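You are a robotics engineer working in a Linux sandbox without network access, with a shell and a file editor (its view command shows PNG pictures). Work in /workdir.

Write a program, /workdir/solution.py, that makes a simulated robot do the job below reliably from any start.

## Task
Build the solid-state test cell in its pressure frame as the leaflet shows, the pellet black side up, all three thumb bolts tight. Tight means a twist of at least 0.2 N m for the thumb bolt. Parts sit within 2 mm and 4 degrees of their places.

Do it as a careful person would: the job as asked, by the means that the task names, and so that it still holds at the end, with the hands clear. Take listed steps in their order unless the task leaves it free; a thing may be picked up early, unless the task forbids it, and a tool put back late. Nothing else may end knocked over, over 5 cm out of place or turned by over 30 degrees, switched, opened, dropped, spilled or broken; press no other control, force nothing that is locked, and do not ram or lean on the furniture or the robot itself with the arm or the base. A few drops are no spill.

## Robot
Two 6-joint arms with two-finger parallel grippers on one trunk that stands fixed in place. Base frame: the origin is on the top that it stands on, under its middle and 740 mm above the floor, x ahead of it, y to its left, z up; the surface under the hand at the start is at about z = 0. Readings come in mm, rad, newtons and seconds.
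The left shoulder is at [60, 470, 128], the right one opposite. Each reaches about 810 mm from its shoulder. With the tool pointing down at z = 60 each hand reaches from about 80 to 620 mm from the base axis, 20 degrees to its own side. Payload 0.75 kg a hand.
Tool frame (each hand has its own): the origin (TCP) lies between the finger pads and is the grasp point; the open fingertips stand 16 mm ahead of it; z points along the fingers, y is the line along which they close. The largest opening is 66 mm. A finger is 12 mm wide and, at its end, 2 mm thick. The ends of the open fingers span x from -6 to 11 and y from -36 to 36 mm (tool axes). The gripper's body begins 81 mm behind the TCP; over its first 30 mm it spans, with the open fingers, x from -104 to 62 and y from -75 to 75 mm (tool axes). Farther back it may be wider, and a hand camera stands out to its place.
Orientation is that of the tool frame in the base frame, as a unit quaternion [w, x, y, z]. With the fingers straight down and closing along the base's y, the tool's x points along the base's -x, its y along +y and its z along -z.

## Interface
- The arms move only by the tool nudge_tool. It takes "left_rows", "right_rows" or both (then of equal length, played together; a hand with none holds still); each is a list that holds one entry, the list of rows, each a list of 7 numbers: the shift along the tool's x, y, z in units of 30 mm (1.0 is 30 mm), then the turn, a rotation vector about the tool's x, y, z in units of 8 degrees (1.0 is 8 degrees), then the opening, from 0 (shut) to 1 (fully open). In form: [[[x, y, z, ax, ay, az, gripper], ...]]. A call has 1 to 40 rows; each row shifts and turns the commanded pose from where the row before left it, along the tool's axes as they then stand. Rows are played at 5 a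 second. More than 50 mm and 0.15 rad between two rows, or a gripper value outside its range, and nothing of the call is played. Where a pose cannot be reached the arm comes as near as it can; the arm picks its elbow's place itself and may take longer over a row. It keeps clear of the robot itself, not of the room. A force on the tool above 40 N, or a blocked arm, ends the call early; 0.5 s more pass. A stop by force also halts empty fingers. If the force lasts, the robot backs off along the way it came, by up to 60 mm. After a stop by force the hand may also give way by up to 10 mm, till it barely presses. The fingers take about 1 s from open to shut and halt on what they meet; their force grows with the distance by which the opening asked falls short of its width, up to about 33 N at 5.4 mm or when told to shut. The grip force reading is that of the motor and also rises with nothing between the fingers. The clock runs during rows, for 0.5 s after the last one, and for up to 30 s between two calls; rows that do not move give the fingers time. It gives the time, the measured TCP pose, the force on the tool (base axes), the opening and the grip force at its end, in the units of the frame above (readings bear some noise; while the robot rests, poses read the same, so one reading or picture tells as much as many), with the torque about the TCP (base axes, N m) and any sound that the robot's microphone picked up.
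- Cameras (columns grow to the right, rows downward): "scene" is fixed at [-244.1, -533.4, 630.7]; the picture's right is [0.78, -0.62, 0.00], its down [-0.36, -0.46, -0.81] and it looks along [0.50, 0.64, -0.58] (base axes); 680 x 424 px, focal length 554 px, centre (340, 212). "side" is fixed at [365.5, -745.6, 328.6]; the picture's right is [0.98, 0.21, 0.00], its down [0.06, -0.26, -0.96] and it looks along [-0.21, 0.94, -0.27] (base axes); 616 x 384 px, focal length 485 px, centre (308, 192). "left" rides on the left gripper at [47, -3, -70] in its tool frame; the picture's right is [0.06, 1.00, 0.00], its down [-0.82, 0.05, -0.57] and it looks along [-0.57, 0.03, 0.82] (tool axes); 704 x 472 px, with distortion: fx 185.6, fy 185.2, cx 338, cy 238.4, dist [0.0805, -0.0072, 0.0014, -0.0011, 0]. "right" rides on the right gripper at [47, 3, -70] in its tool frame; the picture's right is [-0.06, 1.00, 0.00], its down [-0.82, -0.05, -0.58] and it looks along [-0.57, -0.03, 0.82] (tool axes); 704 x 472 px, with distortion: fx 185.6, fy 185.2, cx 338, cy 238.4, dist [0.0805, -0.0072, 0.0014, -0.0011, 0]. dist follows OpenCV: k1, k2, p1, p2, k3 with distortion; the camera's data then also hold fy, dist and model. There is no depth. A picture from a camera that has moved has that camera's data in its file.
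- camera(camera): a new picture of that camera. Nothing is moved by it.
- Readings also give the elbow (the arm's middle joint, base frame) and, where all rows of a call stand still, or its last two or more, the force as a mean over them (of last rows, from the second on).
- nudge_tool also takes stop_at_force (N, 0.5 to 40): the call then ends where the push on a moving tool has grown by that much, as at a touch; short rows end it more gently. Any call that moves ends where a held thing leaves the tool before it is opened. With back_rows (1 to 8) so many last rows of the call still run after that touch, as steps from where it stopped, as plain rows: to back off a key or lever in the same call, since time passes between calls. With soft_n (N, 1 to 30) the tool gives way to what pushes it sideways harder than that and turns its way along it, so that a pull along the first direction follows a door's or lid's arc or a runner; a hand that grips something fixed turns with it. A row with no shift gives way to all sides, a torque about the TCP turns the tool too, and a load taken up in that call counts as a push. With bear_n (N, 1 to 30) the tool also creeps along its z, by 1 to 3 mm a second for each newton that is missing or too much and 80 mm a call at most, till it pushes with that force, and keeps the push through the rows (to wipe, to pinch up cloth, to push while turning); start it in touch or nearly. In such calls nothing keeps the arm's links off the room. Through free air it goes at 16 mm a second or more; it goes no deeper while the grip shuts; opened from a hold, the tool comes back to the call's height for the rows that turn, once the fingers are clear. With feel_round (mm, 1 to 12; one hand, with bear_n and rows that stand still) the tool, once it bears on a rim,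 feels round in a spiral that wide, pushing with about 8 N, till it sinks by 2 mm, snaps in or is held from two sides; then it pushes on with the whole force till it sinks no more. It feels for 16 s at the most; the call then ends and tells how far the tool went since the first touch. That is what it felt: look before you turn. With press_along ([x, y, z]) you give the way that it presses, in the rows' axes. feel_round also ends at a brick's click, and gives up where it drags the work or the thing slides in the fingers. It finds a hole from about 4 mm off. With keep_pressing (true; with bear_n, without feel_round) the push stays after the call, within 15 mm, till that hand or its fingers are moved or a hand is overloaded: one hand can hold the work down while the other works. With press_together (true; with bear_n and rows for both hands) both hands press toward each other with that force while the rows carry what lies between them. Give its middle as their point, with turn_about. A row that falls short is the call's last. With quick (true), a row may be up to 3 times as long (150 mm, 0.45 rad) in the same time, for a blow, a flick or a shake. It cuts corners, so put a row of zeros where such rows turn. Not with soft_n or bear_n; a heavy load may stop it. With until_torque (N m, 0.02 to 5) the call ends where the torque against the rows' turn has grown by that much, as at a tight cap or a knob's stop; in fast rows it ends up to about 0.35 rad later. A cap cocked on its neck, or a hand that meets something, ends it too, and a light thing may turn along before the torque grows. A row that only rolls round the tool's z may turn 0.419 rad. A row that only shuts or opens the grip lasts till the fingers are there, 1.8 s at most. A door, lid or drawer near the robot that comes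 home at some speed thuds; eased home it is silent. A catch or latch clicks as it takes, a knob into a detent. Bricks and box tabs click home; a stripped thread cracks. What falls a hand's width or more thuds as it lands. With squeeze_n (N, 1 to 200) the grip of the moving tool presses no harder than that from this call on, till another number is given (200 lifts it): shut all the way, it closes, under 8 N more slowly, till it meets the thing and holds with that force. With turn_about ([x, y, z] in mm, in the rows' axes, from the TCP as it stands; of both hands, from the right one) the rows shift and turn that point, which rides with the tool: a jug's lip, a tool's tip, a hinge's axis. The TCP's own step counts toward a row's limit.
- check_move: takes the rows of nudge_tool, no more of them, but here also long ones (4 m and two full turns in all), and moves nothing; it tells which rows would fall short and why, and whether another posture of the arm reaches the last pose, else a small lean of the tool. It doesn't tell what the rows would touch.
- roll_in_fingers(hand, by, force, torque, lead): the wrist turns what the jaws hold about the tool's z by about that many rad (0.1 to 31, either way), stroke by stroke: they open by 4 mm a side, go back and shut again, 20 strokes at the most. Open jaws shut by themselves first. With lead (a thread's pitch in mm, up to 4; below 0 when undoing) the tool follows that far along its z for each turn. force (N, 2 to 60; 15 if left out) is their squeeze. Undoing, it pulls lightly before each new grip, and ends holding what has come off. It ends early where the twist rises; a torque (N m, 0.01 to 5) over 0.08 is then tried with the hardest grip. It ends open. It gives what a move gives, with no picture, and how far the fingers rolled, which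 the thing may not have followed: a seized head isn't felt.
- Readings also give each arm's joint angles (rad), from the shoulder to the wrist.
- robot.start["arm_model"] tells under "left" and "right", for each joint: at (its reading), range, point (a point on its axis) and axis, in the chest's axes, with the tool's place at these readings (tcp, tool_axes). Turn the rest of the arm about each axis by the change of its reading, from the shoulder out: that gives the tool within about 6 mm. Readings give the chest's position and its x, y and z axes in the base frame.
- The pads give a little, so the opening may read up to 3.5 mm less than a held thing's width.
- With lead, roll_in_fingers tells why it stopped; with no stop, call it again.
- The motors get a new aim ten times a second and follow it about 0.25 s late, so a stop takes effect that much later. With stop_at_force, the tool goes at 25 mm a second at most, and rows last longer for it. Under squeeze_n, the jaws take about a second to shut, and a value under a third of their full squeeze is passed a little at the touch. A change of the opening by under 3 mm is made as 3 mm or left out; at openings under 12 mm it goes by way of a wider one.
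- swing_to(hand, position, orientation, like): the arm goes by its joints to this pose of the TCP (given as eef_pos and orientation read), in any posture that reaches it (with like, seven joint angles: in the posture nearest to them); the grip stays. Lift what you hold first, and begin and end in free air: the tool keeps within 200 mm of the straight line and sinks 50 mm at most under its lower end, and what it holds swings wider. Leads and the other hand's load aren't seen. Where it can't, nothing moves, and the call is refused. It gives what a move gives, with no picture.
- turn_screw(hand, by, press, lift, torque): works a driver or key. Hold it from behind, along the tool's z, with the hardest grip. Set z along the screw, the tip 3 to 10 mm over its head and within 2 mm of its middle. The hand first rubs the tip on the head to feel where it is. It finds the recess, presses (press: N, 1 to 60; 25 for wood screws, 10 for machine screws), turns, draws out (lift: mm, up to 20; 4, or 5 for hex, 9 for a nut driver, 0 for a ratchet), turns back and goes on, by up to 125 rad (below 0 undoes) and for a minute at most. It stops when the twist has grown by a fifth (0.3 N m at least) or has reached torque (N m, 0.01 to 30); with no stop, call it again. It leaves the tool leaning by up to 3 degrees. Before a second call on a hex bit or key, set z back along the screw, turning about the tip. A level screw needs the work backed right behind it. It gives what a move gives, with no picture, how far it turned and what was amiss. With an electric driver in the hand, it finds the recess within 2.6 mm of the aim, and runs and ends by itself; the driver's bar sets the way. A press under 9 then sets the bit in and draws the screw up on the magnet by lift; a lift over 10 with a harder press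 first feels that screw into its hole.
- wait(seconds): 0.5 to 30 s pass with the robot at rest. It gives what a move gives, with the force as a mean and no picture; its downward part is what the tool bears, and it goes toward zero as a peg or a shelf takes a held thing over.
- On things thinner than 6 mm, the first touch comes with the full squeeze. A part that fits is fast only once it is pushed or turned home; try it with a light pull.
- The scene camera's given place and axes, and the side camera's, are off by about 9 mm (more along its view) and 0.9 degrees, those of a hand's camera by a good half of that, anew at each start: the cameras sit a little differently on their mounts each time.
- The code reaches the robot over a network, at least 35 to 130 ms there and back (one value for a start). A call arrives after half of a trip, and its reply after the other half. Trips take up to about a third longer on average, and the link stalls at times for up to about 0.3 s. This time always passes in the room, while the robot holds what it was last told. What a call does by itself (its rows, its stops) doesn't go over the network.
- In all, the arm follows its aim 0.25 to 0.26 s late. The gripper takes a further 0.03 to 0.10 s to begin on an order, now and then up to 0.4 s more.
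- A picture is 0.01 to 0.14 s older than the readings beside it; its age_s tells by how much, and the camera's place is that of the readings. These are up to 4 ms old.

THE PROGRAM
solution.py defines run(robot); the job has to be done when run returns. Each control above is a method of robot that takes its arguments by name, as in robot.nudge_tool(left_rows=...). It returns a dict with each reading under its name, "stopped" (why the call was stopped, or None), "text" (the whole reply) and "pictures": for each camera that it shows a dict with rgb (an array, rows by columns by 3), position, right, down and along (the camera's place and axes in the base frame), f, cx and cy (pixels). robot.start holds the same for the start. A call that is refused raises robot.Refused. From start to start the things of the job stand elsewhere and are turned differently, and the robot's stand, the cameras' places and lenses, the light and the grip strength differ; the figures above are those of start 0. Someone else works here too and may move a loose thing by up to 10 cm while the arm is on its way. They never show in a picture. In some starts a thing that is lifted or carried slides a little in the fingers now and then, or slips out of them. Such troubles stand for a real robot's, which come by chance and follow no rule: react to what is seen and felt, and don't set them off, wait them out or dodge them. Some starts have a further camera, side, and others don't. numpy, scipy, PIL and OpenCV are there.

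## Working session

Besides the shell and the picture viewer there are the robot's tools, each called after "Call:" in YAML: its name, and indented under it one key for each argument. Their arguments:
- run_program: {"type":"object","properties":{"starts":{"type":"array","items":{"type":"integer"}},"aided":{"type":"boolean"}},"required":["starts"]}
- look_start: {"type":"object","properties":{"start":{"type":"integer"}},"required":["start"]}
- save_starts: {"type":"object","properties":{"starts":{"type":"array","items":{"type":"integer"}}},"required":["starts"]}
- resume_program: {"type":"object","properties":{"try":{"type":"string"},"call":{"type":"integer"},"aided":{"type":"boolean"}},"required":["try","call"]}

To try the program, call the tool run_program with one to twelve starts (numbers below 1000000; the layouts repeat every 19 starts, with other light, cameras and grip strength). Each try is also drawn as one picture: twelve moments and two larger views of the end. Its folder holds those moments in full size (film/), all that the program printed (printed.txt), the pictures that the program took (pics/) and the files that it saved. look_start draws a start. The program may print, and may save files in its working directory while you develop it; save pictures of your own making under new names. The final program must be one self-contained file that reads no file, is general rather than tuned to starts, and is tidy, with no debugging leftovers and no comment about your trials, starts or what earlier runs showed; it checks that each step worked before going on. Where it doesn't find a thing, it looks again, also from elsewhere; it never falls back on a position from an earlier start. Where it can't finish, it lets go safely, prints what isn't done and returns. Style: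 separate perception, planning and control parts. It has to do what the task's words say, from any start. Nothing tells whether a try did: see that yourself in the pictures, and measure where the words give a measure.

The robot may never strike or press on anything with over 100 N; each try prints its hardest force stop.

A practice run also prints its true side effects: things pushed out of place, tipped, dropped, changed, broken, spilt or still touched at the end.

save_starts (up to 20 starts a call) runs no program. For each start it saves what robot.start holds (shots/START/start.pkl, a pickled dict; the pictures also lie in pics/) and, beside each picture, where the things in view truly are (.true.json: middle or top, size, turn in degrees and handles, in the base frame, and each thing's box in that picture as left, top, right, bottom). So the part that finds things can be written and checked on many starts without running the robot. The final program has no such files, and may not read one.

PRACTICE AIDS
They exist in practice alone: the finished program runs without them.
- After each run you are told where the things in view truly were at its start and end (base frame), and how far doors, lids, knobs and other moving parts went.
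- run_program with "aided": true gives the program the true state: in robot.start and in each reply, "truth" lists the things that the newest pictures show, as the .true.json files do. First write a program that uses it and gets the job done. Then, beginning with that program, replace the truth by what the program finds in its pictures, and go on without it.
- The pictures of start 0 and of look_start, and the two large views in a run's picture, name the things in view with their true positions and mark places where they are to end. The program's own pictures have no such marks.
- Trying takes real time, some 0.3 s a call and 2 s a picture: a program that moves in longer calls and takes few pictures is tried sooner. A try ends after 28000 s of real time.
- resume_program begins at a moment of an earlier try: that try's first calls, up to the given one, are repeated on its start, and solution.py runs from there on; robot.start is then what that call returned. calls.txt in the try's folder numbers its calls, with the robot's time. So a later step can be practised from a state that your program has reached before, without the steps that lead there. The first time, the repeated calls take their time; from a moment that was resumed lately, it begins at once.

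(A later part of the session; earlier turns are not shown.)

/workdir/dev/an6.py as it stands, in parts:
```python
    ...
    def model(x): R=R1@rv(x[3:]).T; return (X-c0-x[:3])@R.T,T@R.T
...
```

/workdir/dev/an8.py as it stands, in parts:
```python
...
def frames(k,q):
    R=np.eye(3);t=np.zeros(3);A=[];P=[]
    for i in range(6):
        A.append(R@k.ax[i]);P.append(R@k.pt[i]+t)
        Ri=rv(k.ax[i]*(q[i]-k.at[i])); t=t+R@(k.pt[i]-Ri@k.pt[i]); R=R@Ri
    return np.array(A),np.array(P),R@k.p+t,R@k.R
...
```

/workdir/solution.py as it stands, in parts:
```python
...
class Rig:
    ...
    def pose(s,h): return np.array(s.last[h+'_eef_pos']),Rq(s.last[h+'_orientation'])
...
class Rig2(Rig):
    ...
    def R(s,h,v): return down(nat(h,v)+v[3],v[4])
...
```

```bash
mkdir -p /workdir/src; cd /workdir; cat > src/10_geometry.py <<'E'
import numpy as np
import cv2
from scipy.spatial.transform import Rotation

DEG = np.pi / 180
UP = np.array([0.0, 0.0, 1.0])


# =====================================================================
# Geometry
# =====================================================================

def rotation(vector):
    return cv2.Rodrigues(np.asarray(vector, float))[0]


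def rotation_vector(matrix):
    return Rotation.from_matrix(matrix).as_rotvec()


def rot_z(angle):
    c, s = np.cos(angle), np.sin(angle)
    return np.array([[c, -s, 0.0], [s, c, 0.0], [0.0, 0.0, 1.0]])


def rot_y(angle):
    c, s = np.cos(angle), np.sin(angle)
    return np.array([[c, 0.0, s], [0.0, 1.0, 0.0], [-s, 0.0, c]])


def wrap(angle, period=2 * np.pi):
    return (angle + period / 2) % period - period / 2


def heading(angle):
    return np.array([np.cos(angle), np.sin(angle), 0.0])


def unit(vectors):
    return vectors / (np.linalg.norm(vectors, axis=-1, keepdims=True) + 1e-12)


def at_height(point, z):
    return np.array([point[0], point[1], z], float)


def apart(a, b):
    """Distance in plan view."""
    return float(np.hypot(a[0] - b[0], a[1] - b[1]))


def tool_axes(yaw, lean=0.0):
    """The tool pointing down, its camera side facing away from yaw, its tips leaning toward yaw."""
    return rot_z(yaw) @ rot_y(np.pi - lean)


class Pose:
    """A rigid placement: position p and axes R (as columns)."""

    def __init__(self, p, R=None):
        self.p = np.array(p, float)
        self.R = np.eye(3) if R is None else R

    def __matmul__(self, other):
        return Pose(self.p + self.R @ other.p, self.R @ other.R)

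    def inverse(self):
        return Pose(-self.R.T @ self.p, self.R.T)

    def apply(self, points):
        return np.asarray(points, float) @ self.R.T + self.p

    def local(self, points):
        return (np.asarray(points, float) - self.p) @ self.R

    def shifted(self, shift):
        return Pose(self.p + shift, self.R)

    def varied(self, change):
        """Shifted by change[:3] and turned in place by change[3:], both in the outer axes."""
        return Pose(self.p + change[:3], rotation(change[3:]) @ self.R)

    def change_to(self, other):
        return np.r_[other.p - self.p, rotation_vector(other.R @ self.R.T)]

    @property
    def yaw(self):
        return float(np.arctan2(self.R[1, 0], self.R[0, 0]))

    @property
    def tilt(self):
        return float(np.arccos(min(abs(self.R[2, 2]), 1.0)))
E
cat > src/20_kinematics.py <<'E'


# =====================================================================
# Arm model
# =====================================================================

JOINTS = [0, 1, 3, 4, 5, 6]                 # the moving entries of the seven joint readings
TICK = 2 * np.pi / 4096                     # one encoder step
TURN_INWARD, TURN_OUTWARD = 76.0 * DEG, 64.0 * DEG   # beyond these the arm meets its own base


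class Kinematics:
    """Closed-form model of one arm. Angles turn about z, y, y, z, y, z from the shoulder out."""

    def __init__(self, model, chest):
        at, axes, points = (np.array(model[key])[JOINTS] for key in ("at", "axis", "point"))
        self.signs, frame, frames = np.ones(6), np.eye(3), []
        for i, turn in enumerate((rot_z, rot_y, rot_y, rot_z, rot_y, rot_z)):
            self.signs[i] = np.sign(axes[i] @ frame[:, 2 if turn is rot_z else 1])
            frame = frame @ turn(self.signs[i] * at[i])
            frames.append(frame)
        self.shoulder = points[1] + chest
        self.upper = frames[1].T @ (points[2] - points[1]) * [1, 0, 1]
        self.fore = np.linalg.norm(points[4] - points[2])
        self.hand = np.linalg.norm(np.array(model["tcp"]) - points[4])
        limits = np.sort(np.array(model["range"])[JOINTS] * self.signs[:, None], axis=1)
        limits[0] = (-TURN_INWARD, TURN_OUTWARD) if self.shoulder[1] > 0 else (-TURN_OUTWARD, TURN_INWARD)
        self.low, self.high = limits.T

    def chain(self, a):
        """Elbow, wrist centre, the six joint axes and the tool's pose."""
        plane = rot_z(a[0])
        fore = plane @ rot_y(a[1] + a[2])
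        rolled = fore @ rot_z(a[3])
        tool = rolled @ rot_y(a[4]) @ rot_z(a[5])
        elbow = self.shoulder + plane @ rot_y(a[1]) @ self.upper
        wrist = elbow + self.fore * fore[:, 2]
        axes = np.array([UP, plane[:, 1], plane[:, 1], fore[:, 2], rolled[:, 1], tool[:, 2]])
        return elbow, wrist, axes, Pose(wrist + self.hand * tool[:, 2], tool)

    def forward(self, a):
        return self.chain(a)[3]

    def jacobian(self, a, point):
        """Shift of a point carried by the tool, and the tool's turn, for each joint."""
        elbow, wrist, axes, _ = self.chain(a)
        pivots = np.array([self.shoulder, self.shoulder, elbow, wrist, wrist, wrist])
        return np.vstack([np.cross(axes, point - pivots).T, axes.T])

    def weight_torque(self, a):
        """Torque of the arm's own weight about each joint, in N m."""
        elbow, wrist, axes, tool = self.chain(a)
        masses = ((1, 0.8, 0.3 * self.shoulder + 0.7 * elbow), (2, 0.75, 0.4 * elbow + 0.6 * wrist),
                  (5, 0.75, tool.apply([-8.0, 0.0, -115.0])))
        pivots = np.array([self.shoulder, self.shoulder, elbow, wrist, wrist, wrist])
        torque = np.zeros(6)
        for link, mass, centre in masses:
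            arm = centre - pivots[:link + 1]
            torque[:link + 1] += 9.81e-3 * mass * (axes[:link + 1, 1] * arm[:, 0] - axes[:link + 1, 0] * arm[:, 1])
        return torque

    def inverse(self, pose):
        """Joint angles with the elbow up, or None where the arm is too short."""
        x, y, z = pose.p - self.hand * pose.R[:, 2] - self.shoulder
        reach, upper = np.sqrt(x * x + y * y + z * z), np.hypot(self.upper[0], self.upper[2])
        bend = (reach ** 2 - upper ** 2 - self.fore ** 2) / (2 * upper * self.fore)
        if abs(bend) > 0.985:
            return None
        bend, kink = np.arccos(bend), np.arctan2(self.upper[0], self.upper[2])
        rise = np.arctan2(self.fore * np.sin(bend), upper + self.fore * np.cos(bend))
        a0, a1, a2 = np.arctan2(y, x), np.arctan2(np.hypot(x, y), z) - rise - kink, bend + kink
        M = rot_y(a1 + a2).T @ rot_z(a0).T @ pose.R
        return np.array([a0, a1, a2, np.arctan2(M[1, 2], M[0, 2]), np.arccos(np.clip(M[2, 2], -1, 1)),
                         np.arctan2(M[2, 1], -M[2, 0])])

    def allows(self, a, margin=0.0):
        """Within the joint ranges and clear of the straight wrist."""
        slack = margin + np.array([0.0, 0.03, 0.03, 0.05, 0.05, 0.05])
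        return a is not None and a[4] > 0.3 and bool(np.all(a >= self.low + slack) and np.all(a <= self.high - slack))
E
cat > dev/e7.py <<'E'
import pickle
def run(robot):
    st=robot.start; log=[]
    K={h:Kinematics(st['arm_model'][h],np.array(st['chest position'])) for h in('left','right')}
    rd=lambda r,h:np.array(r[h+'_joint angles'])[JOINTS]*K[h].signs
    cmd={}
    def swing(h,a):
        T=K[h].forward(a); q=Rotation.from_matrix(T.R).as_quat()
        r=robot.swing_to(hand=h,position=T.p.tolist(),orientation=[q[3],q[0],q[1],q[2]],like=np.insert(a*K[h].signs,2,0).tolist()); cmd[h]=a.copy(); return r
    def play(paths,tag):
        kw={}
        for h,path in paths.items():
            rows=[]; T=K[h].forward(cmd[h])
            for a in path:
                U=K[h].forward(a); D=T.inverse()@U; rows.append(np.r_[D.p/30,rotation_vector(D.R)/(8*DEG),1].tolist()); T=U
            cmd[h]=path[-1].copy(); kw[h+'_rows']=[rows]
        r=robot.nudge_tool(**kw)
        if 'out of reach' in r['text'] or r['stopped']: print('SHORT',tag)
        log.append(dict(tag=tag,t=r['time_s'],cmd={h:cmd[h].copy() for h in K},a={h:rd(r,h) for h in K},F={h:r[h+'_force'] for h in K}))
    for h in K:
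        T=K[h].forward(rd(st,h)); print(h,K[h].signs,(T.p-st[h+'_eef_pos']).round(2),np.abs(K[h].inverse(T)-rd(st,h)).max())
    for k,(r,z,yaw,lean) in enumerate(((220,170,0,0),(330,170,60,0),(450,170,-90,0),(555,160,180-20,0),(600,230,0,25),(380,170,70,55),(380,170,-70,55))):
        for h,sg in(('left',-1),('right',1)):
            az=sg*(45 if r>400 else 20)*DEG
            if r>400: az=-sg*50*DEG
            a=K[h].inverse(Pose(at_height(K[h].shoulder+r*heading(az),z),tool_axes(az+yaw*DEG,lean*DEG)))
            assert K[h].allows(a),a
            swing(h,a)
        def step(d,n,hold,tag): play({h:[cmd[h]+d*TICK*min(1,(i+1)/n) for i in range(n+hold)] for h in K},(k,tag))
        for pat in(np.array([1,1,1,1,1,1.]),np.array([1,1,-1,-1,1,-1.])):
            for sg in(1,-1):
                step(sg*pat*36,4,1,'big'); step(pat*0,1,0,'rest')
                step(sg*pat*2,1,0,'small'); step(sg*pat*6,1,0,'mid')
    pickle.dump((log,{h:st['arm_model'][h] for h in K}),open('log.pkl','wb'))
E
cat src/10_geometry.py src/20_kinematics.py dev/e7.py > solution.py; python3 - <<'E'
import pickle,numpy as np
exec(open('/workdir/solution.py').read())
st=pickle.load(open('/workdir/shots/3/start.pkl','rb'))
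for h in('left','right'):
    K=Kinematics(st['arm_model'][h],np.array(st['chest position'])); a=np.array(st[h+'_joint angles'])[JOINTS]*K.signs; T=K.forward(a)
    q=st[h+'_orientation']; print(K.signs,K.upper,K.fore,K.hand,K.shoulder,T.p-st[h+'_eef_pos'],rotation_vector(T.R.T@Rotation.from_quat(q[1:]+q[:1]).as_matrix()),K.inverse(T)-a,K.weight_torque(a),K.low,K.high)
    for k,(r,z,yaw,lean) in enumerate(((220,170,0,0),(330,170,60,0),(450,170,-90,0),(555,160,180-20,0),(600,230,0,25),(380,170,70,55),(380,170,-70,55))):
        a=K.inverse(Pose(at_height(K.shoulder+r*heading(0),z),tool_axes(yaw*DEG,lean*DEG))); print(K.allows(a),None if a is None else a.round(2))
E
```

```text
[-1.  1.  1. -1.  1. -1.] [ 59.55470674   0.         300.04281814] 300.00968317706014 199.7429097615232 [ 60.  470.1 127.8] [-0.15141243  0.19645169  0.17462465] [-9.28774216e-05 -7.81192233e-04 -1.00681087e-03] [ 0.00000000e+00  1.11022302e-16 -2.22044605e-16  4.39685451e-19
  2.22044605e-16  0.00000000e+00] [ 0.00000000e+00  6.17575217e+00  3.54303993e+00 -4.55702057e-02
  2.43164630e-02  9.33335466e-04] [-1.32645023 -1.81514     0.03491    -3.05433    -1.8326     -3.05433   ] [1.11701072 1.22173    3.10669    3.05433    2.19911    3.05433   ]
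True [ 0.   -0.44  2.2   0.    1.39  0.  ]
True [ 0.   -0.08  1.85  0.    1.36 -1.05]
True [ 0.    0.32  1.33 -0.    1.49  1.57]
True [ 0.    0.86  0.44  0.    1.85 -2.79]
True [0.   0.63 0.68 0.   1.39 0.  ]
True [-0.44  0.11  1.93  0.98  1.38 -2.01]
True [ 0.44  0.11  1.93 -0.98  1.38  2.01]
[1. 1. 1. 1. 1. 1.] [ 59.51302883   0.         300.05929291] 300.06121042214033 199.73938019329086 [  60.  -469.9  127.8] [ 0.32894787  0.36471182 -0.39808188] [-0.00047843 -0.00044373  0.00078456] [-1.11022302e-16  5.55111512e-17  0.00000000e+00  1.30104261e-18
  0.00000000e+00 -1.11022302e-16] [ 0.00000000e+00  6.36012272e+00  3.53952219e+00  4.71588594e-02
  2.44358920e-02 -9.68177009e-04] [-1.11701072 -1.81514     0.03491    -3.05433    -1.8326     -3.05433   ] [1.32645023 1.22173    3.10669    3.05433    2.19911    3.05433   ]
True [ 0.   -0.44  2.2   0.    1.39  0.  ]
True [ 0.   -0.08  1.85  0.    1.36 -1.05]
True [ 0.    0.32  1.33 -0.    1.49  1.57]
True [ 0.    0.86  0.44  0.    1.84 -2.79]
True [0.   0.63 0.68 0.   1.39 0.  ]
True [-0.44  0.11  1.93  0.98  1.38 -2.01]
True [ 0.44  0.11  1.93 -0.98  1.38  2.01]
```

```bash
cd /workdir; sed -i 's/az=sg\*(45 if r>400 else 20)\*DEG/az=-sg*30*DEG/' dev/e7.py; cat src/10_geometry.py src/20_kinematics.py dev/e7.py > solution.py
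```

```text
(no output)
```

Call:
run_program:
  starts: [0,5,7]

```text
start 0: the program ran to its end; ended at 149 s after 126 calls; force stops 0; side effects: none; picture: runs/013_start0/film.png
truly, at the start (base frame, mm): pressure frame base middle [244.0, 105.0, 11.0], turned 1.0 degrees; white insulator cup middle [195.0, 322.0, 7.0], turned -180.0 degrees; steel piston middle [198.0, 261.0, 19.0], turned 146.0 degrees; seal ring middle [324.0, 256.0, 24.0], turned -91.0 degrees; cell body middle [-5.0, 295.0, 19.0], turned 170.0 degrees; steel jacket middle [136.0, -28.0, 12.0], turned 67.0 degrees; cell pellet middle [325.0, 300.0, 25.0], turned -91.0 degrees; seal ring middle [323.0, 210.0, 24.0], turned -91.0 degrees; brass piston middle [318.0, 545.0, 12.0], turned -144.0 degrees; black insulator cap middle [391.0, -222.0, 7.0], turned -67.0 degrees; pressure plate middle [111.0, -152.0, 14.0], turned -51.0 degrees; spacer sleeve middle [252.0, -25.0, 54.0], turned -87.0 degrees; spacer sleeve middle [255.0, -77.0, 54.0], turned -87.0 degrees; spacer sleeve middle [258.0, -129.0, 54.0], turned -87.0 degrees; thumb bolt middle [299.0, -23.0, 63.0], turned -87.0 degrees; thumb bolt middle [304.0, -76.0, 63.0], turned -87.0 degrees
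truly, at the end (base frame, mm): pressure frame base middle [244.0, 105.0, 11.0], turned 1.0 degrees; white insulator cup middle [195.0, 322.0, 7.0], turned -180.0 degrees; steel piston middle [198.0, 261.0, 19.0], turned 146.0 degrees; seal ring middle [324.0, 256.0, 24.0], turned -91.0 degrees; cell body middle [-5.0, 295.0, 19.0], turned 170.0 degrees; steel jacket middle [136.0, -28.0, 12.0], turned 67.0 degrees; cell pellet middle [325.0, 300.0, 25.0], turned -91.0 degrees; seal ring middle [323.0, 210.0, 24.0], turned -91.0 degrees; brass piston middle [318.0, 545.0, 12.0], turned -144.0 degrees; black insulator cap middle [391.0, -222.0, 7.0], turned -67.0 degrees; pressure plate middle [111.0, -152.0, 14.0], turned -51.0 degrees; spacer sleeve middle [252.0, -25.0, 54.0], turned -87.0 degrees; spacer sleeve middle [255.0, -77.0, 54.0], turned -87.0 degrees; spacer sleeve middle [258.0, -129.0, 54.0], turned -87.0 degrees; thumb bolt middle [299.0, -23.0, 63.0], turned -87.0 degrees; thumb bolt middle [304.0, -76.0, 63.0], turned -87.0 degrees
left [-1.  1.  1. -1.  1. -1.] [0.11 0.81 0.15] 2.220446049250313e-16
right [1. 1. 1. 1. 1. 1.] [ 0.01  0.31 -0.34] 5.551115123125783e-16

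start 5: the program ran to its end; ended at 149 s after 126 calls; force stops 0; side effects: none; picture: runs/013_start5/film.png
truly, at the start (base frame, mm): pressure frame base middle [272.0, -32.0, 11.0], turned 102.0 degrees; white insulator cup middle [465.0, 249.0, 7.0], turned 84.0 degrees; steel piston middle [276.0, 159.0, 19.0], turned 139.0 degrees; seal ring middle [362.0, 171.0, 24.0], turned -98.0 degrees; cell body middle [88.0, -14.0, 19.0], turned 101.0 degrees; steel jacket middle [416.0, -26.0, 12.0], turned 80.0 degrees; cell pellet middle [368.0, 214.0, 25.0], turned -98.0 degrees; seal ring middle [356.0, 125.0, 24.0], turned -98.0 degrees; brass piston middle [360.0, 350.0, 12.0], turned 35.0 degrees; black insulator cap middle [195.0, -163.0, 7.0], turned -104.0 degrees; pressure plate middle [220.0, -365.0, 14.0], turned 133.0 degrees; spacer sleeve middle [352.0, -193.0, 54.0], turned -69.0 degrees; spacer sleeve middle [371.0, -242.0, 54.0], turned -69.0 degrees; spacer sleeve middle [389.0, -291.0, 54.0], turned -69.0 degrees; thumb bolt middle [396.0, -177.0, 63.0], turned -69.0 degrees; thumb bolt middle [417.0, -226.0, 63.0], turned -69.0 degrees
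truly, at the end (base frame, mm): pressure frame base middle [272.0, -32.0, 11.0], turned 102.0 degrees; white insulator cup middle [465.0, 249.0, 7.0], turned 84.0 degrees; steel piston middle [276.0, 159.0, 19.0], turned 139.0 degrees; seal ring middle [362.0, 171.0, 24.0], turned -98.0 degrees; cell body middle [88.0, -14.0, 19.0], turned 101.0 degrees; steel jacket middle [416.0, -26.0, 12.0], turned 80.0 degrees; cell pellet middle [368.0, 214.0, 25.0], turned -98.0 degrees; seal ring middle [356.0, 125.0, 24.0], turned -98.0 degrees; brass piston middle [360.0, 350.0, 12.0], turned 35.0 degrees; black insulator cap middle [195.0, -163.0, 7.0], turned -104.0 degrees; pressure plate middle [220.0, -365.0, 14.0], turned 133.0 degrees; spacer sleeve middle [352.0, -193.0, 54.0], turned -69.0 degrees; spacer sleeve middle [371.0, -242.0, 54.0], turned -69.0 degrees; spacer sleeve middle [389.0, -291.0, 54.0], turned -69.0 degrees; thumb bolt middle [396.0, -177.0, 63.0], turned -69.0 degrees; thumb bolt middle [417.0, -226.0, 63.0], turned -69.0 degrees
left [-1.  1.  1. -1.  1. -1.] [ 0.1  -0.13 -0.68] 4.440892098500626e-16
right [1. 1. 1. 1. 1. 1.] [ 0.48 -0.22  0.67] 1.1102230246251565e-16

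start 7: the program ran to its end; ended at 149 s after 126 calls; force stops 0; side effects: none; picture: runs/013_start7/film.png
truly, at the start (base frame, mm): pressure frame base middle [284.0, 17.0, 11.0], turned 18.0 degrees; white insulator cup middle [163.0, 204.0, 7.0], turned -90.0 degrees; steel piston middle [46.0, 234.0, 19.0], turned 22.0 degrees; seal ring middle [319.0, 189.0, 24.0], turned -96.0 degrees; cell body middle [233.0, 276.0, 19.0], turned -80.0 degrees; steel jacket middle [406.0, -18.0, 12.0], turned 135.0 degrees; cell pellet middle [324.0, 233.0, 25.0], turned -96.0 degrees; seal ring middle [315.0, 144.0, 24.0], turned -96.0 degrees; brass piston middle [433.0, 380.0, 12.0], turned 176.0 degrees; black insulator cap middle [183.0, -143.0, 7.0], turned -101.0 degrees; pressure plate middle [241.0, -295.0, 14.0], turned 20.0 degrees; spacer sleeve middle [385.0, -119.0, 54.0], turned -92.0 degrees; spacer sleeve middle [383.0, -171.0, 54.0], turned -92.0 degrees; spacer sleeve middle [382.0, -223.0, 54.0], turned -92.0 degrees; thumb bolt middle [432.0, -121.0, 63.0], turned -92.0 degrees; thumb bolt middle [432.0, -174.0, 63.0], turned -92.0 degrees
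truly, at the end (base frame, mm): pressure frame base middle [284.0, 17.0, 11.0], turned 18.0 degrees; white insulator cup middle [163.0, 204.0, 7.0], turned -90.0 degrees; steel piston middle [46.0, 234.0, 19.0], turned 22.0 degrees; seal ring middle [319.0, 189.0, 24.0], turned -96.0 degrees; cell body middle [233.0, 276.0, 19.0], turned -80.0 degrees; steel jacket middle [406.0, -18.0, 12.0], turned 135.0 degrees; cell pellet middle [324.0, 233.0, 25.0], turned -96.0 degrees; seal ring middle [315.0, 144.0, 24.0], turned -96.0 degrees; brass piston middle [433.0, 380.0, 12.0], turned 176.0 degrees; black insulator cap middle [183.0, -143.0, 7.0], turned -101.0 degrees; pressure plate middle [241.0, -295.0, 14.0], turned 20.0 degrees; spacer sleeve middle [385.0, -119.0, 54.0], turned -92.0 degrees; spacer sleeve middle [383.0, -171.0, 54.0], turned -92.0 degrees; spacer sleeve middle [382.0, -223.0, 54.0], turned -92.0 degrees; thumb bolt middle [432.0, -121.0, 63.0], turned -92.0 degrees; thumb bolt middle [432.0, -174.0, 63.0], turned -92.0 degrees
left [-1.  1.  1. -1.  1. -1.] [-0.34  0.36 -0.24] 8.881784197001252e-16
right [1. 1. 1. 1. 1. 1.] [-0.11  0.13  0.44] 2.220446049250313e-16
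```

```bash
cd /workdir; cat > dev/an12.py <<'E'
exec(open('src/10_geometry.py').read()); exec(open('src/20_kinematics.py').read())
import pickle
np.set_printoptions(linewidth=220,suppress=True,precision=1)
R=[]
for s in(0,5,7):
    log,M=pickle.load(open(f'runs/013_start{s}/log.pkl','rb'))
    for h in M:
        K=Kinematics(M[h],np.array([0,0,128.]))
        for i in range(0,len(log),4):
            e=np.array([(l['cmd'][h]-l['a'][h])/TICK for l in log[i:i+4]]); d=np.sign(log[i+3]['cmd'][h]-log[i]['cmd'][h])
            R.append((s,h,log[i]['tag'][0],d,e,K.weight_torque(log[i]['a'][h]),log[i]['a'][h]/TICK))
for r in R[32:44]: print(r[:3],r[3],*r[4].T)
print('frac',np.array([r[6]%1 for r in R[:12]]).round(2).T)
print('centre / halfwidth per posture (last sample)')
for k in range(7):
    X=[r for r in R if r[2]==k]; print(k,'tau',X[0][5].round(2).tolist())
    for s in(0,5):
      for h in('left','right'):
        Y=[r for r in X if r[0]==s and r[1]==h]; d=np.array([r[3] for r in Y]); e=np.array([r[4][3] for r in Y])
        print('    ',s,h[0],e.mean(0),(e*d).mean(0))
for j in range(6):
    t=np.array([r[5][j] for r in R]); d=np.array([r[3][j] for r in R])
    for n in(0,1,2,3):
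        e=np.array([r[4][n,j] for r in R]); X=np.c_[d,t,d*np.abs(t)] if 0<j<5 else np.c_[d]
        c=np.linalg.lstsq(X,e,rcond=None)[0]; print(j,n,c.round(2).tolist(),np.std(X@c-e).round(2),end=' | ')
    print()
E
python3 dev/an12.py
```

```text
(0, 'right', 1) [1. 1. 1. 1. 1. 1.] [3.  3.  1.8 4.5] [-1.5 -1.5 -2.8 -1.3] [-1.7 -1.7  0.3 -0.2] [2.8 2.8 4.8 2.9] [2.  2.  1.4 1.6] [3.9 3.9 2.7 6.7]
(0, 'right', 1) [-1. -1. -1. -1. -1. -1.] [-3.5 -3.5 -2.9 -3.6] [-13.2 -12.6 -14.6 -13.4] [-12.7 -12.7 -10.8 -13.6] [ 0.2  0.2 -1.8 -1.3] [-1.2 -1.2 -3.2 -1.4] [-2.6 -2.6  0.  -1.4]
(0, 'right', 1) [ 1.  1. -1. -1.  1. -1.] [4.3 4.3 3.7 4.5] [-2.8 -2.8 -1.5 -4.6] [-12.4 -11.1 -13.1 -11.9] [-2.1 -2.1 -1.5 -1. ] [ 0.7  0.7  1.4 -0.4] [-4.2 -4.2 -3.6 -1.8]
(0, 'right', 1) [-1. -1.  1.  1. -1.  1.] [-3.5 -3.5 -5.5 -4.3] [-13.2 -13.2 -15.2 -13.4] [-1.3 -1.3  0.7  0.1] [2.4 2.4 3.1 3.3] [-2.5 -2.5 -3.2 -2.7] [2.3 2.3 1.  5.7]
(0, 'right', 2) [1. 1. 1. 1. 1. 1.] [3.  3.  3.  4.5] [-3.  -4.3 -3.6 -3.4] [-2.8 -2.8 -2.1 -0.7] [ 0.8  0.8  2.8 -0.3] [1.4 1.4 1.4 1.5] [3.3 2.  0.7 2.8]
(0, 'right', 2) [-1. -1. -1. -1. -1. -1.] [-5.5 -4.8 -2.9 -4.3] [-19.9 -18.6 -19.9 -20. ] [-11.3 -11.3 -12.6 -12.7] [ 0.2  0.2 -0.5 -0. ] [-3.8 -2.5 -1.2 -4. ] [-2.6 -2.6  0.  -1.4]
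(0, 'right', 2) [ 1.  1. -1. -1.  1. -1.] [4.3 4.3 5.  4.5] [-4.3 -4.3 -6.8 -3.4] [-13.5 -12.2  -9.7 -14.4] [-4.1 -4.1 -4.1 -1.6] [1.4 1.4 0.1 4.8] [-1.6 -1.6 -0.3 -4.4]
(0, 'right', 2) [-1. -1.  1.  1. -1.  1.] [-4.8 -4.8 -4.2 -5.6] [-22.5 -22.5 -21.9 -22. ] [2.1 0.8 2.8 2.3] [2.4 2.4 1.8 3.3] [-2.5 -2.5 -4.5 -4. ] [1.  1.  1.7 2.5]
(0, 'right', 3) [1. 1. 1. 1. 1. 1.] [3.  3.  5.  3.1] [-0.9 -0.9 -9.3 -9.2] [-14.2 -14.2  -6.3   1. ] [2.8 2.8 1.5 2.9] [ 9.4  9.4 -2.3 -0.9] [1.8 1.8 3.8 5.2]
(0, 'right', 3) [-1. -1. -1. -1. -1. -1.] [-4.8 -4.8 -4.2 -2.4] [-25.6 -24.3 -26.3 -27.7] [ 0.8 -3.7 12.5 -2.6] [ 1.5  1.5 -0.5 -2. ] [ -3.    2.9 -13.5  -2.5] [-3.4 -3.4 -0.9 -2.3]
(0, 'right', 3) [ 1.  1. -1. -1.  1. -1.] [4.3 4.3 3.  4.5] [ -6.7  -6.7 -10.6  -9.8] [-9.9 -9.9 -2.8 -6.2] [-0.8 -0.8  0.5 -1.6] [ 0.2  0.2 -4.3  2.4] [-4.4 -4.4 -1.8 -5.2]
(0, 'right', 3) [-1. -1.  1.  1. -1.  1.] [-3.5 -3.5 -2.9 -2.4] [-24.3 -23.6 -23.  -27.1] [-4.7 -4.7 -6.  -0. ] [ 2.4  2.4 -0.1  0. ] [-0.4 -1.7  3.5 -0.6] [5.3 5.3 4.1 3.6]
frac [[0.8 1.  0.2 0.9 0.2 1.  0.2 1.  0.1 0.2 0.1 0.5]
 [0.7 0.6 0.7 0.6 0.9 0.9 0.6 0.6 0.  0.9 0.7 0.9]
 [0.7 0.5 0.5 0.7 0.5 0.8 0.8 0.5 0.8 0.2 0.8 0.8]
 [0.9 0.8 0.1 0.9 0.9 0.1 0.8 0.6 0.5 0.4 0.1 0.2]
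 [0.7 0.3 0.  0.7 0.7 0.7 0.5 1.  0.3 0.8 0.3 0.5]
 [0.5 0.1 0.8 0.5 0.4 0.1 0.9 0.3 0.  0.3 0.9 0.7]]
centre / halfwidth per posture (last sample)
0 tau [0.0, 2.16, 3.33, -0.03, -0.05, 0.0]
     0 l [-0.4 -5.7 -5.1 -0.7 -1.1 -0.3] [4.7 4.7 5.2 2.8 2.8 1.8]
     0 r [-1.  -4.8 -5.5  1.1 -1.3 -0.3] [3.6 5.1 6.4 2.6 3.1 1.8]
     5 l [ 0.1 -4.2 -5.6 -1.  -0.1 -1. ] [3.6 4.9 5.2 2.1 2.3 2.4]
     5 r [ 1.4 -5.8 -4.4 -1.1 -1.6  1.3] [4.1 3.4 5.5 0.3 2.1 4.4]
1 tau [0.0, 4.38, 3.28, -0.08, -0.07, 0.01]
     0 l [-0.4 -9.  -6.1 -0.2  0.4 -1.6] [5.1 5.5 6.4 2.6 0.8 3.6]
     0 r [ 0.3 -8.2 -6.4  1.  -0.7  2.3] [4.2 5.2 6.4 2.1 1.3 3.9]
     5 l [ 0.4 -7.7 -6.5 -0.2  0.6  0. ] [3.9 4.9 4.9 1.3 3.1 3.3]
     5 r [ 0.1 -8.9 -5.1  0.2 -1.6 -0.8] [3.7 5.5 6.  1.6 2.  3.4]
2 tau [0.0, 6.73, 3.35, 0.02, -0.11, -0.01]
     0 l [  0.9 -11.8  -7.4  -2.3   0.7  -1.4] [4.4 8.1 7.5 2.1 2.4 3.1]
     0 r [ -0.3 -12.2  -6.4   0.3  -0.4  -0.1] [4.7 8.8 7.2 1.1 3.6 2.8]
     5 l [  0.8 -11.4  -6.6  -1.5   0.3   0.4] [2.3 6.7 4.6 1.6 1.1 2.3]
     5 r [ -1.1 -11.9  -6.2  -0.7  -0.1   0.5] [3.6 9.3 5.1 0.8 3.1 4.1]
3 tau [0.0, 8.9, 3.33, -0.05, -0.16, 0.0]
     0 l [ -0.2 -18.9  -2.7   0.3  -1.2   0.6] [ 3.9 10.3  3.7  2.1  1.5  2.4]
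     0 r [  0.7 -18.4  -2.   -0.2  -0.4   0.3] [3.1 9.  2.4 1.6 1.1 4.1]
     5 l [  0.8 -21.3   4.2  -1.1  -5.7   0.3] [ 2.3 11.2 -0.7  2.   3.6  2.4]
     5 r [ -0.3 -18.5   1.6   0.2  -2.9   1.9] [ 2.8 10.9  2.8  0.7  2.4  3.4]
4 tau [0.0, 8.54, 3.71, -0.03, 0.21, 0.0]
     0 l [ -0.2 -16.2  -5.1  -1.   -3.2   0. ] [ 3.3  7.7  0.3  1.5 -0.8  2.4]
     0 r [ -0.4 -14.5  -6.4   2.3  -1.   -0. ] [4.2 9.1 4.4 1.5 1.1 3.1]
     5 l [  0.1 -15.8  -5.2  -0.3  -2.3   0.2] [2.3 9.1 4.9 1.8 1.8 1.6]
     5 r [ -0.8 -15.5  -4.6   0.5  -1.    0.8] [3.3 8.3 3.4 1.  0.8 2.3]
5 tau [0.0, 5.02, 2.86, -0.47, -0.31, 0.01]
     0 l [-0.4 -9.7 -5.3  3.5  2.6 -1.6] [4.4 7.2 5.9 2.4 1.1 2.4]
     0 r [-0.9 -8.5 -5.8  5.   2.3 -1.2] [4.1 7.8 5.7 2.  2.8 2.8]
     5 l [ -0.5 -10.1  -3.8   5.1   1.4  -1. ] [3.1 7.3 6.4 2.6 2.1 2.4]
     5 r [-0.6 -9.  -4.4  4.3  1.5 -1.6] [4.4 5.1 7.5 2.4 2.  3.3]
6 tau [0.0, 5.0, 2.81, 0.44, -0.31, -0.01]
     0 l [-0.4 -8.9 -6.  -4.5  1.8 -0.1] [4.4 6.7 5.9 1.8 1.6 2.6]
     0 r [ 0.1 -9.3 -6.7 -3.9  2.1  1.4] [4.4 5.7 6.7 2.1 2.  3.6]
     5 l [  0.6 -10.1  -5.5  -3.4   1.5  -1.7] [3.4 7.3 5.7 2.9 2.3 3.6]
     5 r [-0.9 -9.8 -4.9 -4.1  0.2 -0.4] [4.1 5.5 6.  2.  1.6 5.5]
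0 0 [3.28] 1.42 | 0 1 [3.16] 1.36 | 0 2 [3.67] 1.28 | 0 3 [3.66] 1.43 | 
1 0 [1.31, -1.87, 0.95] 2.65 | 1 1 [1.43, -1.86, 0.88] 2.73 | 1 2 [2.08, -1.92, 0.82] 2.31 | 1 3 [2.58, -1.88, 0.78] 2.02 | 
2 0 [6.77, -1.64, -0.79] 5.53 | 2 1 [6.99, -1.65, -0.95] 5.47 | 2 2 [13.07, -1.54, -2.87] 5.01 | 2 3 [11.7, -1.67, -2.05] 3.54 | 
3 0 [1.1, -9.31, 2.58] 1.44 | 3 1 [1.0, -9.23, 2.24] 1.46 | 3 2 [1.22, -8.66, 2.34] 1.44 | 3 3 [1.55, -9.35, 1.33] 1.26 | 
4 0 [1.8, -7.21, -1.54] 3.25 | 4 1 [1.65, -7.57, -2.5] 3.21 | 4 2 [1.77, -6.29, -1.17] 3.03 | 4 3 [2.17, -5.47, -2.48] 2.33 | 
5 0 [2.87] 2.09 | 5 1 [2.76] 2.04 | 5 2 [2.39] 1.92 | 5 3 [3.05] 2.04 | 
```

```bash
cd /workdir; cat > dev/e8.py <<'E'
import pickle
def run(robot):
    st=robot.start; log=[]
    K={h:Kinematics(st['arm_model'][h],np.array(st['chest position'])) for h in('left','right')}
    rd=lambda r,h:np.array(r[h+'_joint angles'])[JOINTS]*K[h].signs
    cmd={}
    def swing(h,a):
        T=K[h].forward(a); q=Rotation.from_matrix(T.R).as_quat()
        r=robot.swing_to(hand=h,position=T.p.tolist(),orientation=[q[3],q[0],q[1],q[2]],like=np.insert(a*K[h].signs,2,0).tolist()); cmd[h]=a.copy(); return r
    def play(paths,tag):
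        kw={}
        for h,path in paths.items():
            rows=[]; T=K[h].forward(cmd[h])
            for a in path:
                U=K[h].forward(a); D=T.inverse()@U; rows.append(np.r_[D.p/30,rotation_vector(D.R)/(8*DEG),1].tolist()); T=U
            cmd[h]=path[-1].copy(); kw[h+'_rows']=[rows]
        r=robot.nudge_tool(**kw)
        if 'out of reach' in r['text'] or r['stopped']: print('SHORT',tag)
        log.append(dict(tag=tag,t=r['time_s'],cmd={h:cmd[h].copy() for h in K},a={h:rd(r,h) for h in K},p={h:r[h+'_eef_pos'] for h in K},F={h:r[h+'_force'] for h in K}))
    for h,sg in(('left',-1),('right',1)):
        az=-sg*30*DEG
        swing(h,K[h].inverse(Pose(at_height(K[h].shoulder+450*heading(az),170),tool_axes(az,0))))
    def step(d,n,hold,tag): play({h:[cmd[h]+d*TICK*min(1,(i+1)/n) for i in range(n+hold)] for h in K},tag)
    one=np.ones(6)
    step(one*30,4,1,'big')
    for i in range(24): step(one*.5,1,0,'up')
    step(one*-30,4,1,'big')
    for i in range(12): step(one*-1,1,0,'down')
    for j in (0,4,3,1):
        e=np.eye(6)[j]
        for i in range(14): step(e*1,1,0,'j%d'%j)
    pickle.dump((log,{h:st['arm_model'][h] for h in K}),open('log.pkl','wb'))
E
cat src/10_geometry.py src/20_kinematics.py dev/e8.py > solution.py
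```

```text
(no output)
```

Call:
run_program:
  starts: [5]

```text
start 5: the program ran to its end; ended at 80 s after 96 calls; force stops 0; side effects: none; picture: runs/014_start5/film.png
truly, at the start (base frame, mm): pressure frame base middle [272.0, -32.0, 11.0], turned 102.0 degrees; white insulator cup middle [465.0, 249.0, 7.0], turned 84.0 degrees; steel piston middle [276.0, 159.0, 19.0], turned 139.0 degrees; seal ring middle [362.0, 171.0, 24.0], turned -98.0 degrees; cell body middle [88.0, -14.0, 19.0], turned 101.0 degrees; steel jacket middle [416.0, -26.0, 12.0], turned 80.0 degrees; cell pellet middle [368.0, 214.0, 25.0], turned -98.0 degrees; seal ring middle [356.0, 125.0, 24.0], turned -98.0 degrees; brass piston middle [360.0, 350.0, 12.0], turned 35.0 degrees; black insulator cap middle [195.0, -163.0, 7.0], turned -104.0 degrees; pressure plate middle [220.0, -365.0, 14.0], turned 133.0 degrees; spacer sleeve middle [352.0, -193.0, 54.0], turned -69.0 degrees; spacer sleeve middle [371.0, -242.0, 54.0], turned -69.0 degrees; spacer sleeve middle [389.0, -291.0, 54.0], turned -69.0 degrees; thumb bolt middle [396.0, -177.0, 63.0], turned -69.0 degrees; thumb bolt middle [417.0, -226.0, 63.0], turned -69.0 degrees
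truly, at the end (base frame, mm): pressure frame base middle [272.0, -32.0, 11.0], turned 102.0 degrees; white insulator cup middle [465.0, 249.0, 7.0], turned 84.0 degrees; steel piston middle [276.0, 159.0, 19.0], turned 139.0 degrees; seal ring middle [362.0, 171.0, 24.0], turned -98.0 degrees; cell body middle [88.0, -14.0, 19.0], turned 101.0 degrees; steel jacket middle [416.0, -26.0, 12.0], turned 80.0 degrees; cell pellet middle [368.0, 214.0, 25.0], turned -98.0 degrees; seal ring middle [356.0, 125.0, 24.0], turned -98.0 degrees; brass piston middle [360.0, 350.0, 12.0], turned 35.0 degrees; black insulator cap middle [195.0, -163.0, 7.0], turned -104.0 degrees; pressure plate middle [220.0, -365.0, 14.0], turned 133.0 degrees; spacer sleeve middle [352.0, -193.0, 54.0], turned -69.0 degrees; spacer sleeve middle [371.0, -242.0, 54.0], turned -69.0 degrees; spacer sleeve middle [389.0, -291.0, 54.0], turned -69.0 degrees; thumb bolt middle [396.0, -177.0, 63.0], turned -69.0 degrees; thumb bolt middle [417.0, -226.0, 63.0], turned -69.0 degrees
```

```bash
cd /workdir; cat > dev/an13.py <<'E'
exec(open('src/10_geometry.py').read()); exec(open('src/20_kinematics.py').read())
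import pickle
log,M=pickle.load(open(f'runs/014_start5/log.pkl','rb'))
for h in M:
    A=np.array([l['a'][h] for l in log])/TICK; C=np.array([l['cmd'][h] for l in log])/TICK
    off=np.angle(np.exp(2j*np.pi*A).mean(0))/2/np.pi; N=np.round(A-off); print(h,off.round(2),np.abs(A-off-N).max(0).round(2))
    for tag in('up','down','j0','j4','j3','j1'):
        i=[k for k,l in enumerate(log) if l['tag']==tag]; i=[i[0]-1]+i
        for j in range(6):
            if tag[0]=='j' and j!=int(tag[1]) and np.ptp(N[i,j])<1: continue
            print(' ',tag,j,'e0 %.1f'%(C[i[0],j]-A[i[0],j]),' '.join('%d'%v for v in N[i,j]-N[i[0],j]))
E
python3 dev/an13.py
```

```text
left [-0.02 -0.17 -0.44  0.09  0.16  0.17] [0.48 0.5  0.49 0.47 0.48 0.48]
  up 0 e0 3.0 0 0 0 2 2 3 3 3 4 4 5 6 6 6 8 8 9 9 9 11 11 11 11 11 12
  up 1 e0 -3.7 0 0 0 2 2 3 4 4 6 6 6 8 8 9 9 9 9 9 9 12 12 12 12 12 12
  up 2 e0 -3.8 0 0 3 3 3 4 4 4 4 4 4 6 6 6 6 7 7 7 9 9 9 9 10 10 15
  up 3 e0 0.7 0 0 0 2 2 2 3 3 4 4 4 4 5 5 5 6 6 7 7 7 7 7 9 9 11
  up 4 e0 2.1 0 0 -1 3 3 2 4 4 8 8 8 7 7 8 7 7 7 8 8 13 13 11 11 11 8
  up 5 e0 1.3 0 0 0 0 0 0 0 1 3 3 4 4 4 4 5 5 5 5 5 7 7 7 12 12 12
  down 0 e0 -0.6 0 -1 -1 -3 -5 -5 -5 -8 -8 -8 -9 -10 -12
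  down 1 e0 -21.7 0 0 -5 -5 -6 -6 -8 -8 -8 -13 -13 -13 -13
  down 2 e0 -10.7 0 -4 -4 -4 -5 -5 -5 -6 -11 -11 -11 -13 -14
  down 3 e0 -1.7 0 -2 -4 -4 -4 -4 -8 -8 -8 -10 -10 -14 -14
  down 4 e0 -2.2 0 0 -8 -5 -5 -5 -10 -9 -5 -11 -10 -11 -13
  down 5 e0 -1.7 0 0 -2 -3 -5 -5 -6 -8 -8 -8 -10 -11 -12
  j0 0 e0 -0.9 0 0 0 0 0 0 0 2 3 3 3 5 5 5 9
  j0 1 e0 -21.3 0 0 -1 -1 -1 -1 -1 -1 -2 -2 -4 -4 -4 -4 -4
  j0 2 e0 -9.0 0 0 0 0 0 0 -1 -3 -3 -3 -3 -3 -3 -3 -4
  j0 4 e0 -1.8 0 0 0 0 0 0 2 3 3 -1 -3 -3 3 3 4
  j4 1 e0 -16.8 0 0 0 0 0 0 0 0 0 -2 -2 -2 -2 -2 -2
  j4 4 e0 -5.1 0 0 0 0 0 4 4 4 4 2 2 2 2 2 9
  j4 5 e0 -2.0 0 0 0 0 0 0 0 0 0 0 -1 -1 -1 -1 -1
  j3 0 e0 4.0 0 0 0 3 3 3 3 3 3 3 3 3 3 3 3
  j3 1 e0 -15.5 0 0 0 0 0 0 0 0 -1 -1 -1 -1 -1 -1 -1
  j3 3 e0 -0.0 0 0 0 0 0 6 6 6 6 6 6 6 10 12 12
  j3 4 e0 -0.2 0 0 0 0 0 2 2 0 0 0 0 0 2 2 2
  j1 1 e0 -14.2 0 0 0 0 0 0 0 0 1 3 3 3 3 6 7
  j1 2 e0 -5.1 0 0 0 0 0 0 0 0 0 -1 -1 -1 0 0 -1
  j1 3 e0 1.6 0 0 0 0 0 0 0 3 3 3 3 3 3 4 4
  j1 4 e0 -2.8 0 -2 -3 -3 -1 -1 -1 0 0 -1 -1 -4 -4 -1 -1
right [ 0.1   0.32 -0.21  0.04 -0.   -0.05] [0.48 0.47 0.48 0.48 0.5  0.49]
  up 0 e0 2.9 0 0 1 1 1 2 2 2 2 4 4 4 4 6 7 7 8 8 8 8 8 9 10 10 11
  up 1 e0 -3.6 0 0 5 5 5 7 7 7 7 7 7 7 7 7 11 11 11 11 11 11 11 11 15 15 15
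  up 2 e0 -3.9 0 3 3 3 3 3 3 4 4 4 4 5 5 6 5 6 6 6 8 8 8 10 10 10 10
  up 3 e0 1.3 0 0 0 2 2 2 2 5 5 5 5 5 5 5 5 5 9 9 9 9 9 9 9 9 9
  up 4 e0 4.0 0 0 6 6 4 6 6 6 8 9 9 8 8 8 13 13 13 13 12 12 12 12 15 15 15
  up 5 e0 5.9 0 1 3 3 3 5 5 5 5 7 7 8 9 10 10 10 13 13 13 13 13 13 14 14 15
  down 0 e0 -1.4 0 0 0 -2 -2 -5 -5 -7 -8 -10 -10 -11 -11
  down 1 e0 -21.6 0 0 -1 -1 -3 -6 -7 -9 -10 -12 -12 -12 -15
  down 2 e0 -11.5 0 -3 -5 -5 -5 -7 -8 -8 -9 -10 -14 -18 -18
  down 3 e0 -3.0 0 -5 -5 -6 -6 -6 -10 -10 -10 -10 -14 -13 -13
  down 4 e0 -0.3 0 0 0 -1 -1 -3 -3 -6 -7 -7 -8 -3 -11
  down 5 e0 -3.6 0 -1 -2 -4 -5 -6 -6 -8 -8 -10 -10 -13 -14
  j0 0 e0 -2.3 0 0 -1 -1 -1 -1 0 0 1 1 2 2 2 6 6
  j0 1 e0 -18.6 0 0 0 0 0 0 -1 -1 -1 -1 -1 -1 -1 -1 -1
  j0 2 e0 -5.2 0 0 0 0 0 0 0 0 -1 -1 -1 -1 -1 -1 -1
  j0 3 e0 -2.0 0 0 0 -2 -2 -2 -2 -2 -2 -1 -1 -1 -1 -2 -2
  j0 4 e0 -1.2 0 0 0 0 1 2 2 2 2 2 2 2 2 2 2
  j0 5 e0 -2.0 0 0 0 0 0 0 0 0 0 0 0 0 -4 -4 -4
  j4 0 e0 5.8 0 0 0 0 0 0 0 0 0 0 0 0 2 2 2
  j4 1 e0 -17.3 0 0 -1 -1 -1 -1 -1 -1 -1 -1 -1 -2 -2 -2 -2
  j4 3 e0 -0.0 0 0 0 0 0 0 1 1 0 0 0 0 0 0 0
  j4 4 e0 -3.2 0 1 0 0 0 0 1 1 5 5 5 5 14 14 14
  j4 5 e0 2.0 0 0 0 0 0 0 0 0 1 1 1 1 1 1 1
  j3 0 e0 3.8 0 0 0 0 0 0 0 0 0 1 1 1 1 1 1
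  j3 2 e0 -4.6 0 0 0 0 0 0 0 0 0 0 0 0 -1 -1 -1
  j3 3 e0 -0.0 0 0 0 1 2 3 3 3 5 5 5 11 12 12 12
  j3 4 e0 -2.9 0 0 0 -3 -2 -2 -2 -2 0 1 1 1 1 1 1
  j3 5 e0 1.3 0 0 1 1 1 1 1 1 1 1 1 1 1 1 1
  j1 1 e0 -15.4 0 0 0 -1 -1 -1 0 0 0 3 3 3 3 3 6
  j1 2 e0 -3.2 0 0 0 0 0 1 0 0 0 0 0 0 0 0 0
  j1 3 e0 1.6 0 0 0 0 0 0 3 3 3 3 3 3 3 3 3
  j1 4 e0 -4.2 0 0 0 -3 -3 -4 -4 -4 -5 0 0 -1 -1 -5 -3
```

```bash
cd /workdir; python3 - <<'E'
s=open('dev/e8.py').read()
s=s.replace("F={h:r[h+'_force'] for h in K}","F={h:r[h+'_force']+r[h+'_moment'] for h in K}")
s=s[:s.index("    step(one*30")]+'''    def cart(d,tag,hold=0): play({h:[K[h].inverse(K[h].forward(cmd[h]).shifted(d))]*(1+hold) for h in K},tag)
    step(one*30,4,1,'big')
    for i in range(8): step(one*0,1,0,'zero')
    for i in range(16): cart(np.array([.4,0,0]),'x')
    for i in range(12): cart(np.array([0,0,-.4]),'z')
    for i in range(12): cart(np.array([.4,0,0]),'xhold',2)
    for j in (0,4):
        e=np.eye(6)[j]
        for i in range(14): step(e*1,1,0,'j%d'%j)
    pickle.dump((log,{h:st['arm_model'][h] for h in K}),open('log.pkl','wb'))
'''
open('dev/e9.py','w').write(s)
E
cat src/10_geometry.py src/20_kinematics.py dev/e9.py > solution.py
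cat > dev/an14.py <<'E'
exec(open('src/10_geometry.py').read()); exec(open('src/20_kinematics.py').read())
import pickle,sys
log,M=pickle.load(open(f'runs/{sys.argv[1]}/log.pkl','rb'))
for h in ['left']:
    K=Kinematics(M[h],np.array([0,0,128.]))
    A=np.array([l['a'][h] for l in log])/TICK; C=np.array([l['cmd'][h] for l in log])/TICK
    T=np.array([K.jacobian(l['a'][h],np.array(l['p'][h])).T@(np.array(l['F'][h])*[.001,.001,.001,1,1,1]) for l in log])
    for tag in('zero','x','z','xhold','j0','j4'):
        i=[k for k,l in enumerate(log) if l['tag']==tag]; i=[i[0]-1]+i
        for j in (0,1,2,4):
            print(tag,j,'q  ',' '.join('%5.1f'%v for v in A[i,j]-A[i[0],j]))
            if j in(0,4):
              print(tag,j,'e  ',' '.join('%5.1f'%v for v in C[i,j]-A[i,j]))
              print(tag,j,'tau',' '.join('%5.2f'%-v for v in T[i,j]))
E
```

```text
(no output)
```

Call:
run_program:
  starts: [5]

```text
start 5: the program ran to its end; ended at 71 s after 79 calls; force stops 0; side effects: none; picture: runs/015_start5/film.png
truly, at the start (base frame, mm): pressure frame base middle [272.0, -32.0, 11.0], turned 102.0 degrees; white insulator cup middle [465.0, 249.0, 7.0], turned 84.0 degrees; steel piston middle [276.0, 159.0, 19.0], turned 139.0 degrees; seal ring middle [362.0, 171.0, 24.0], turned -98.0 degrees; cell body middle [88.0, -14.0, 19.0], turned 101.0 degrees; steel jacket middle [416.0, -26.0, 12.0], turned 80.0 degrees; cell pellet middle [368.0, 214.0, 25.0], turned -98.0 degrees; seal ring middle [356.0, 125.0, 24.0], turned -98.0 degrees; brass piston middle [360.0, 350.0, 12.0], turned 35.0 degrees; black insulator cap middle [195.0, -163.0, 7.0], turned -104.0 degrees; pressure plate middle [220.0, -365.0, 14.0], turned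 133.0 degrees; spacer sleeve middle [352.0, -193.0, 54.0], turned -69.0 degrees; spacer sleeve middle [371.0, -242.0, 54.0], turned -69.0 degrees; spacer sleeve middle [389.0, -291.0, 54.0], turned -69.0 degrees; thumb bolt middle [396.0, -177.0, 63.0], turned -69.0 degrees; thumb bolt middle [417.0, -226.0, 63.0], turned -69.0 degrees
truly, at the end (base frame, mm): pressure frame base middle [272.0, -32.0, 11.0], turned 102.0 degrees; white insulator cup middle [465.0, 249.0, 7.0], turned 84.0 degrees; steel piston middle [276.0, 159.0, 19.0], turned 139.0 degrees; seal ring middle [362.0, 171.0, 24.0], turned -98.0 degrees; cell body middle [88.0, -14.0, 19.0], turned 101.0 degrees; steel jacket middle [416.0, -26.0, 12.0], turned 80.0 degrees; cell pellet middle [368.0, 214.0, 25.0], turned -98.0 degrees; seal ring middle [356.0, 125.0, 24.0], turned -98.0 degrees; brass piston middle [360.0, 350.0, 12.0], turned 35.0 degrees; black insulator cap middle [195.0, -163.0, 7.0], turned -104.0 degrees; pressure plate middle [220.0, -365.0, 14.0], turned 133.0 degrees; spacer sleeve middle [352.0, -193.0, 54.0], turned -69.0 degrees; spacer sleeve middle [371.0, -242.0, 54.0], turned -69.0 degrees; spacer sleeve middle [389.0, -291.0, 54.0], turned -69.0 degrees; thumb bolt middle [396.0, -177.0, 63.0], turned -69.0 degrees; thumb bolt middle [417.0, -226.0, 63.0], turned -69.0 degrees
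```

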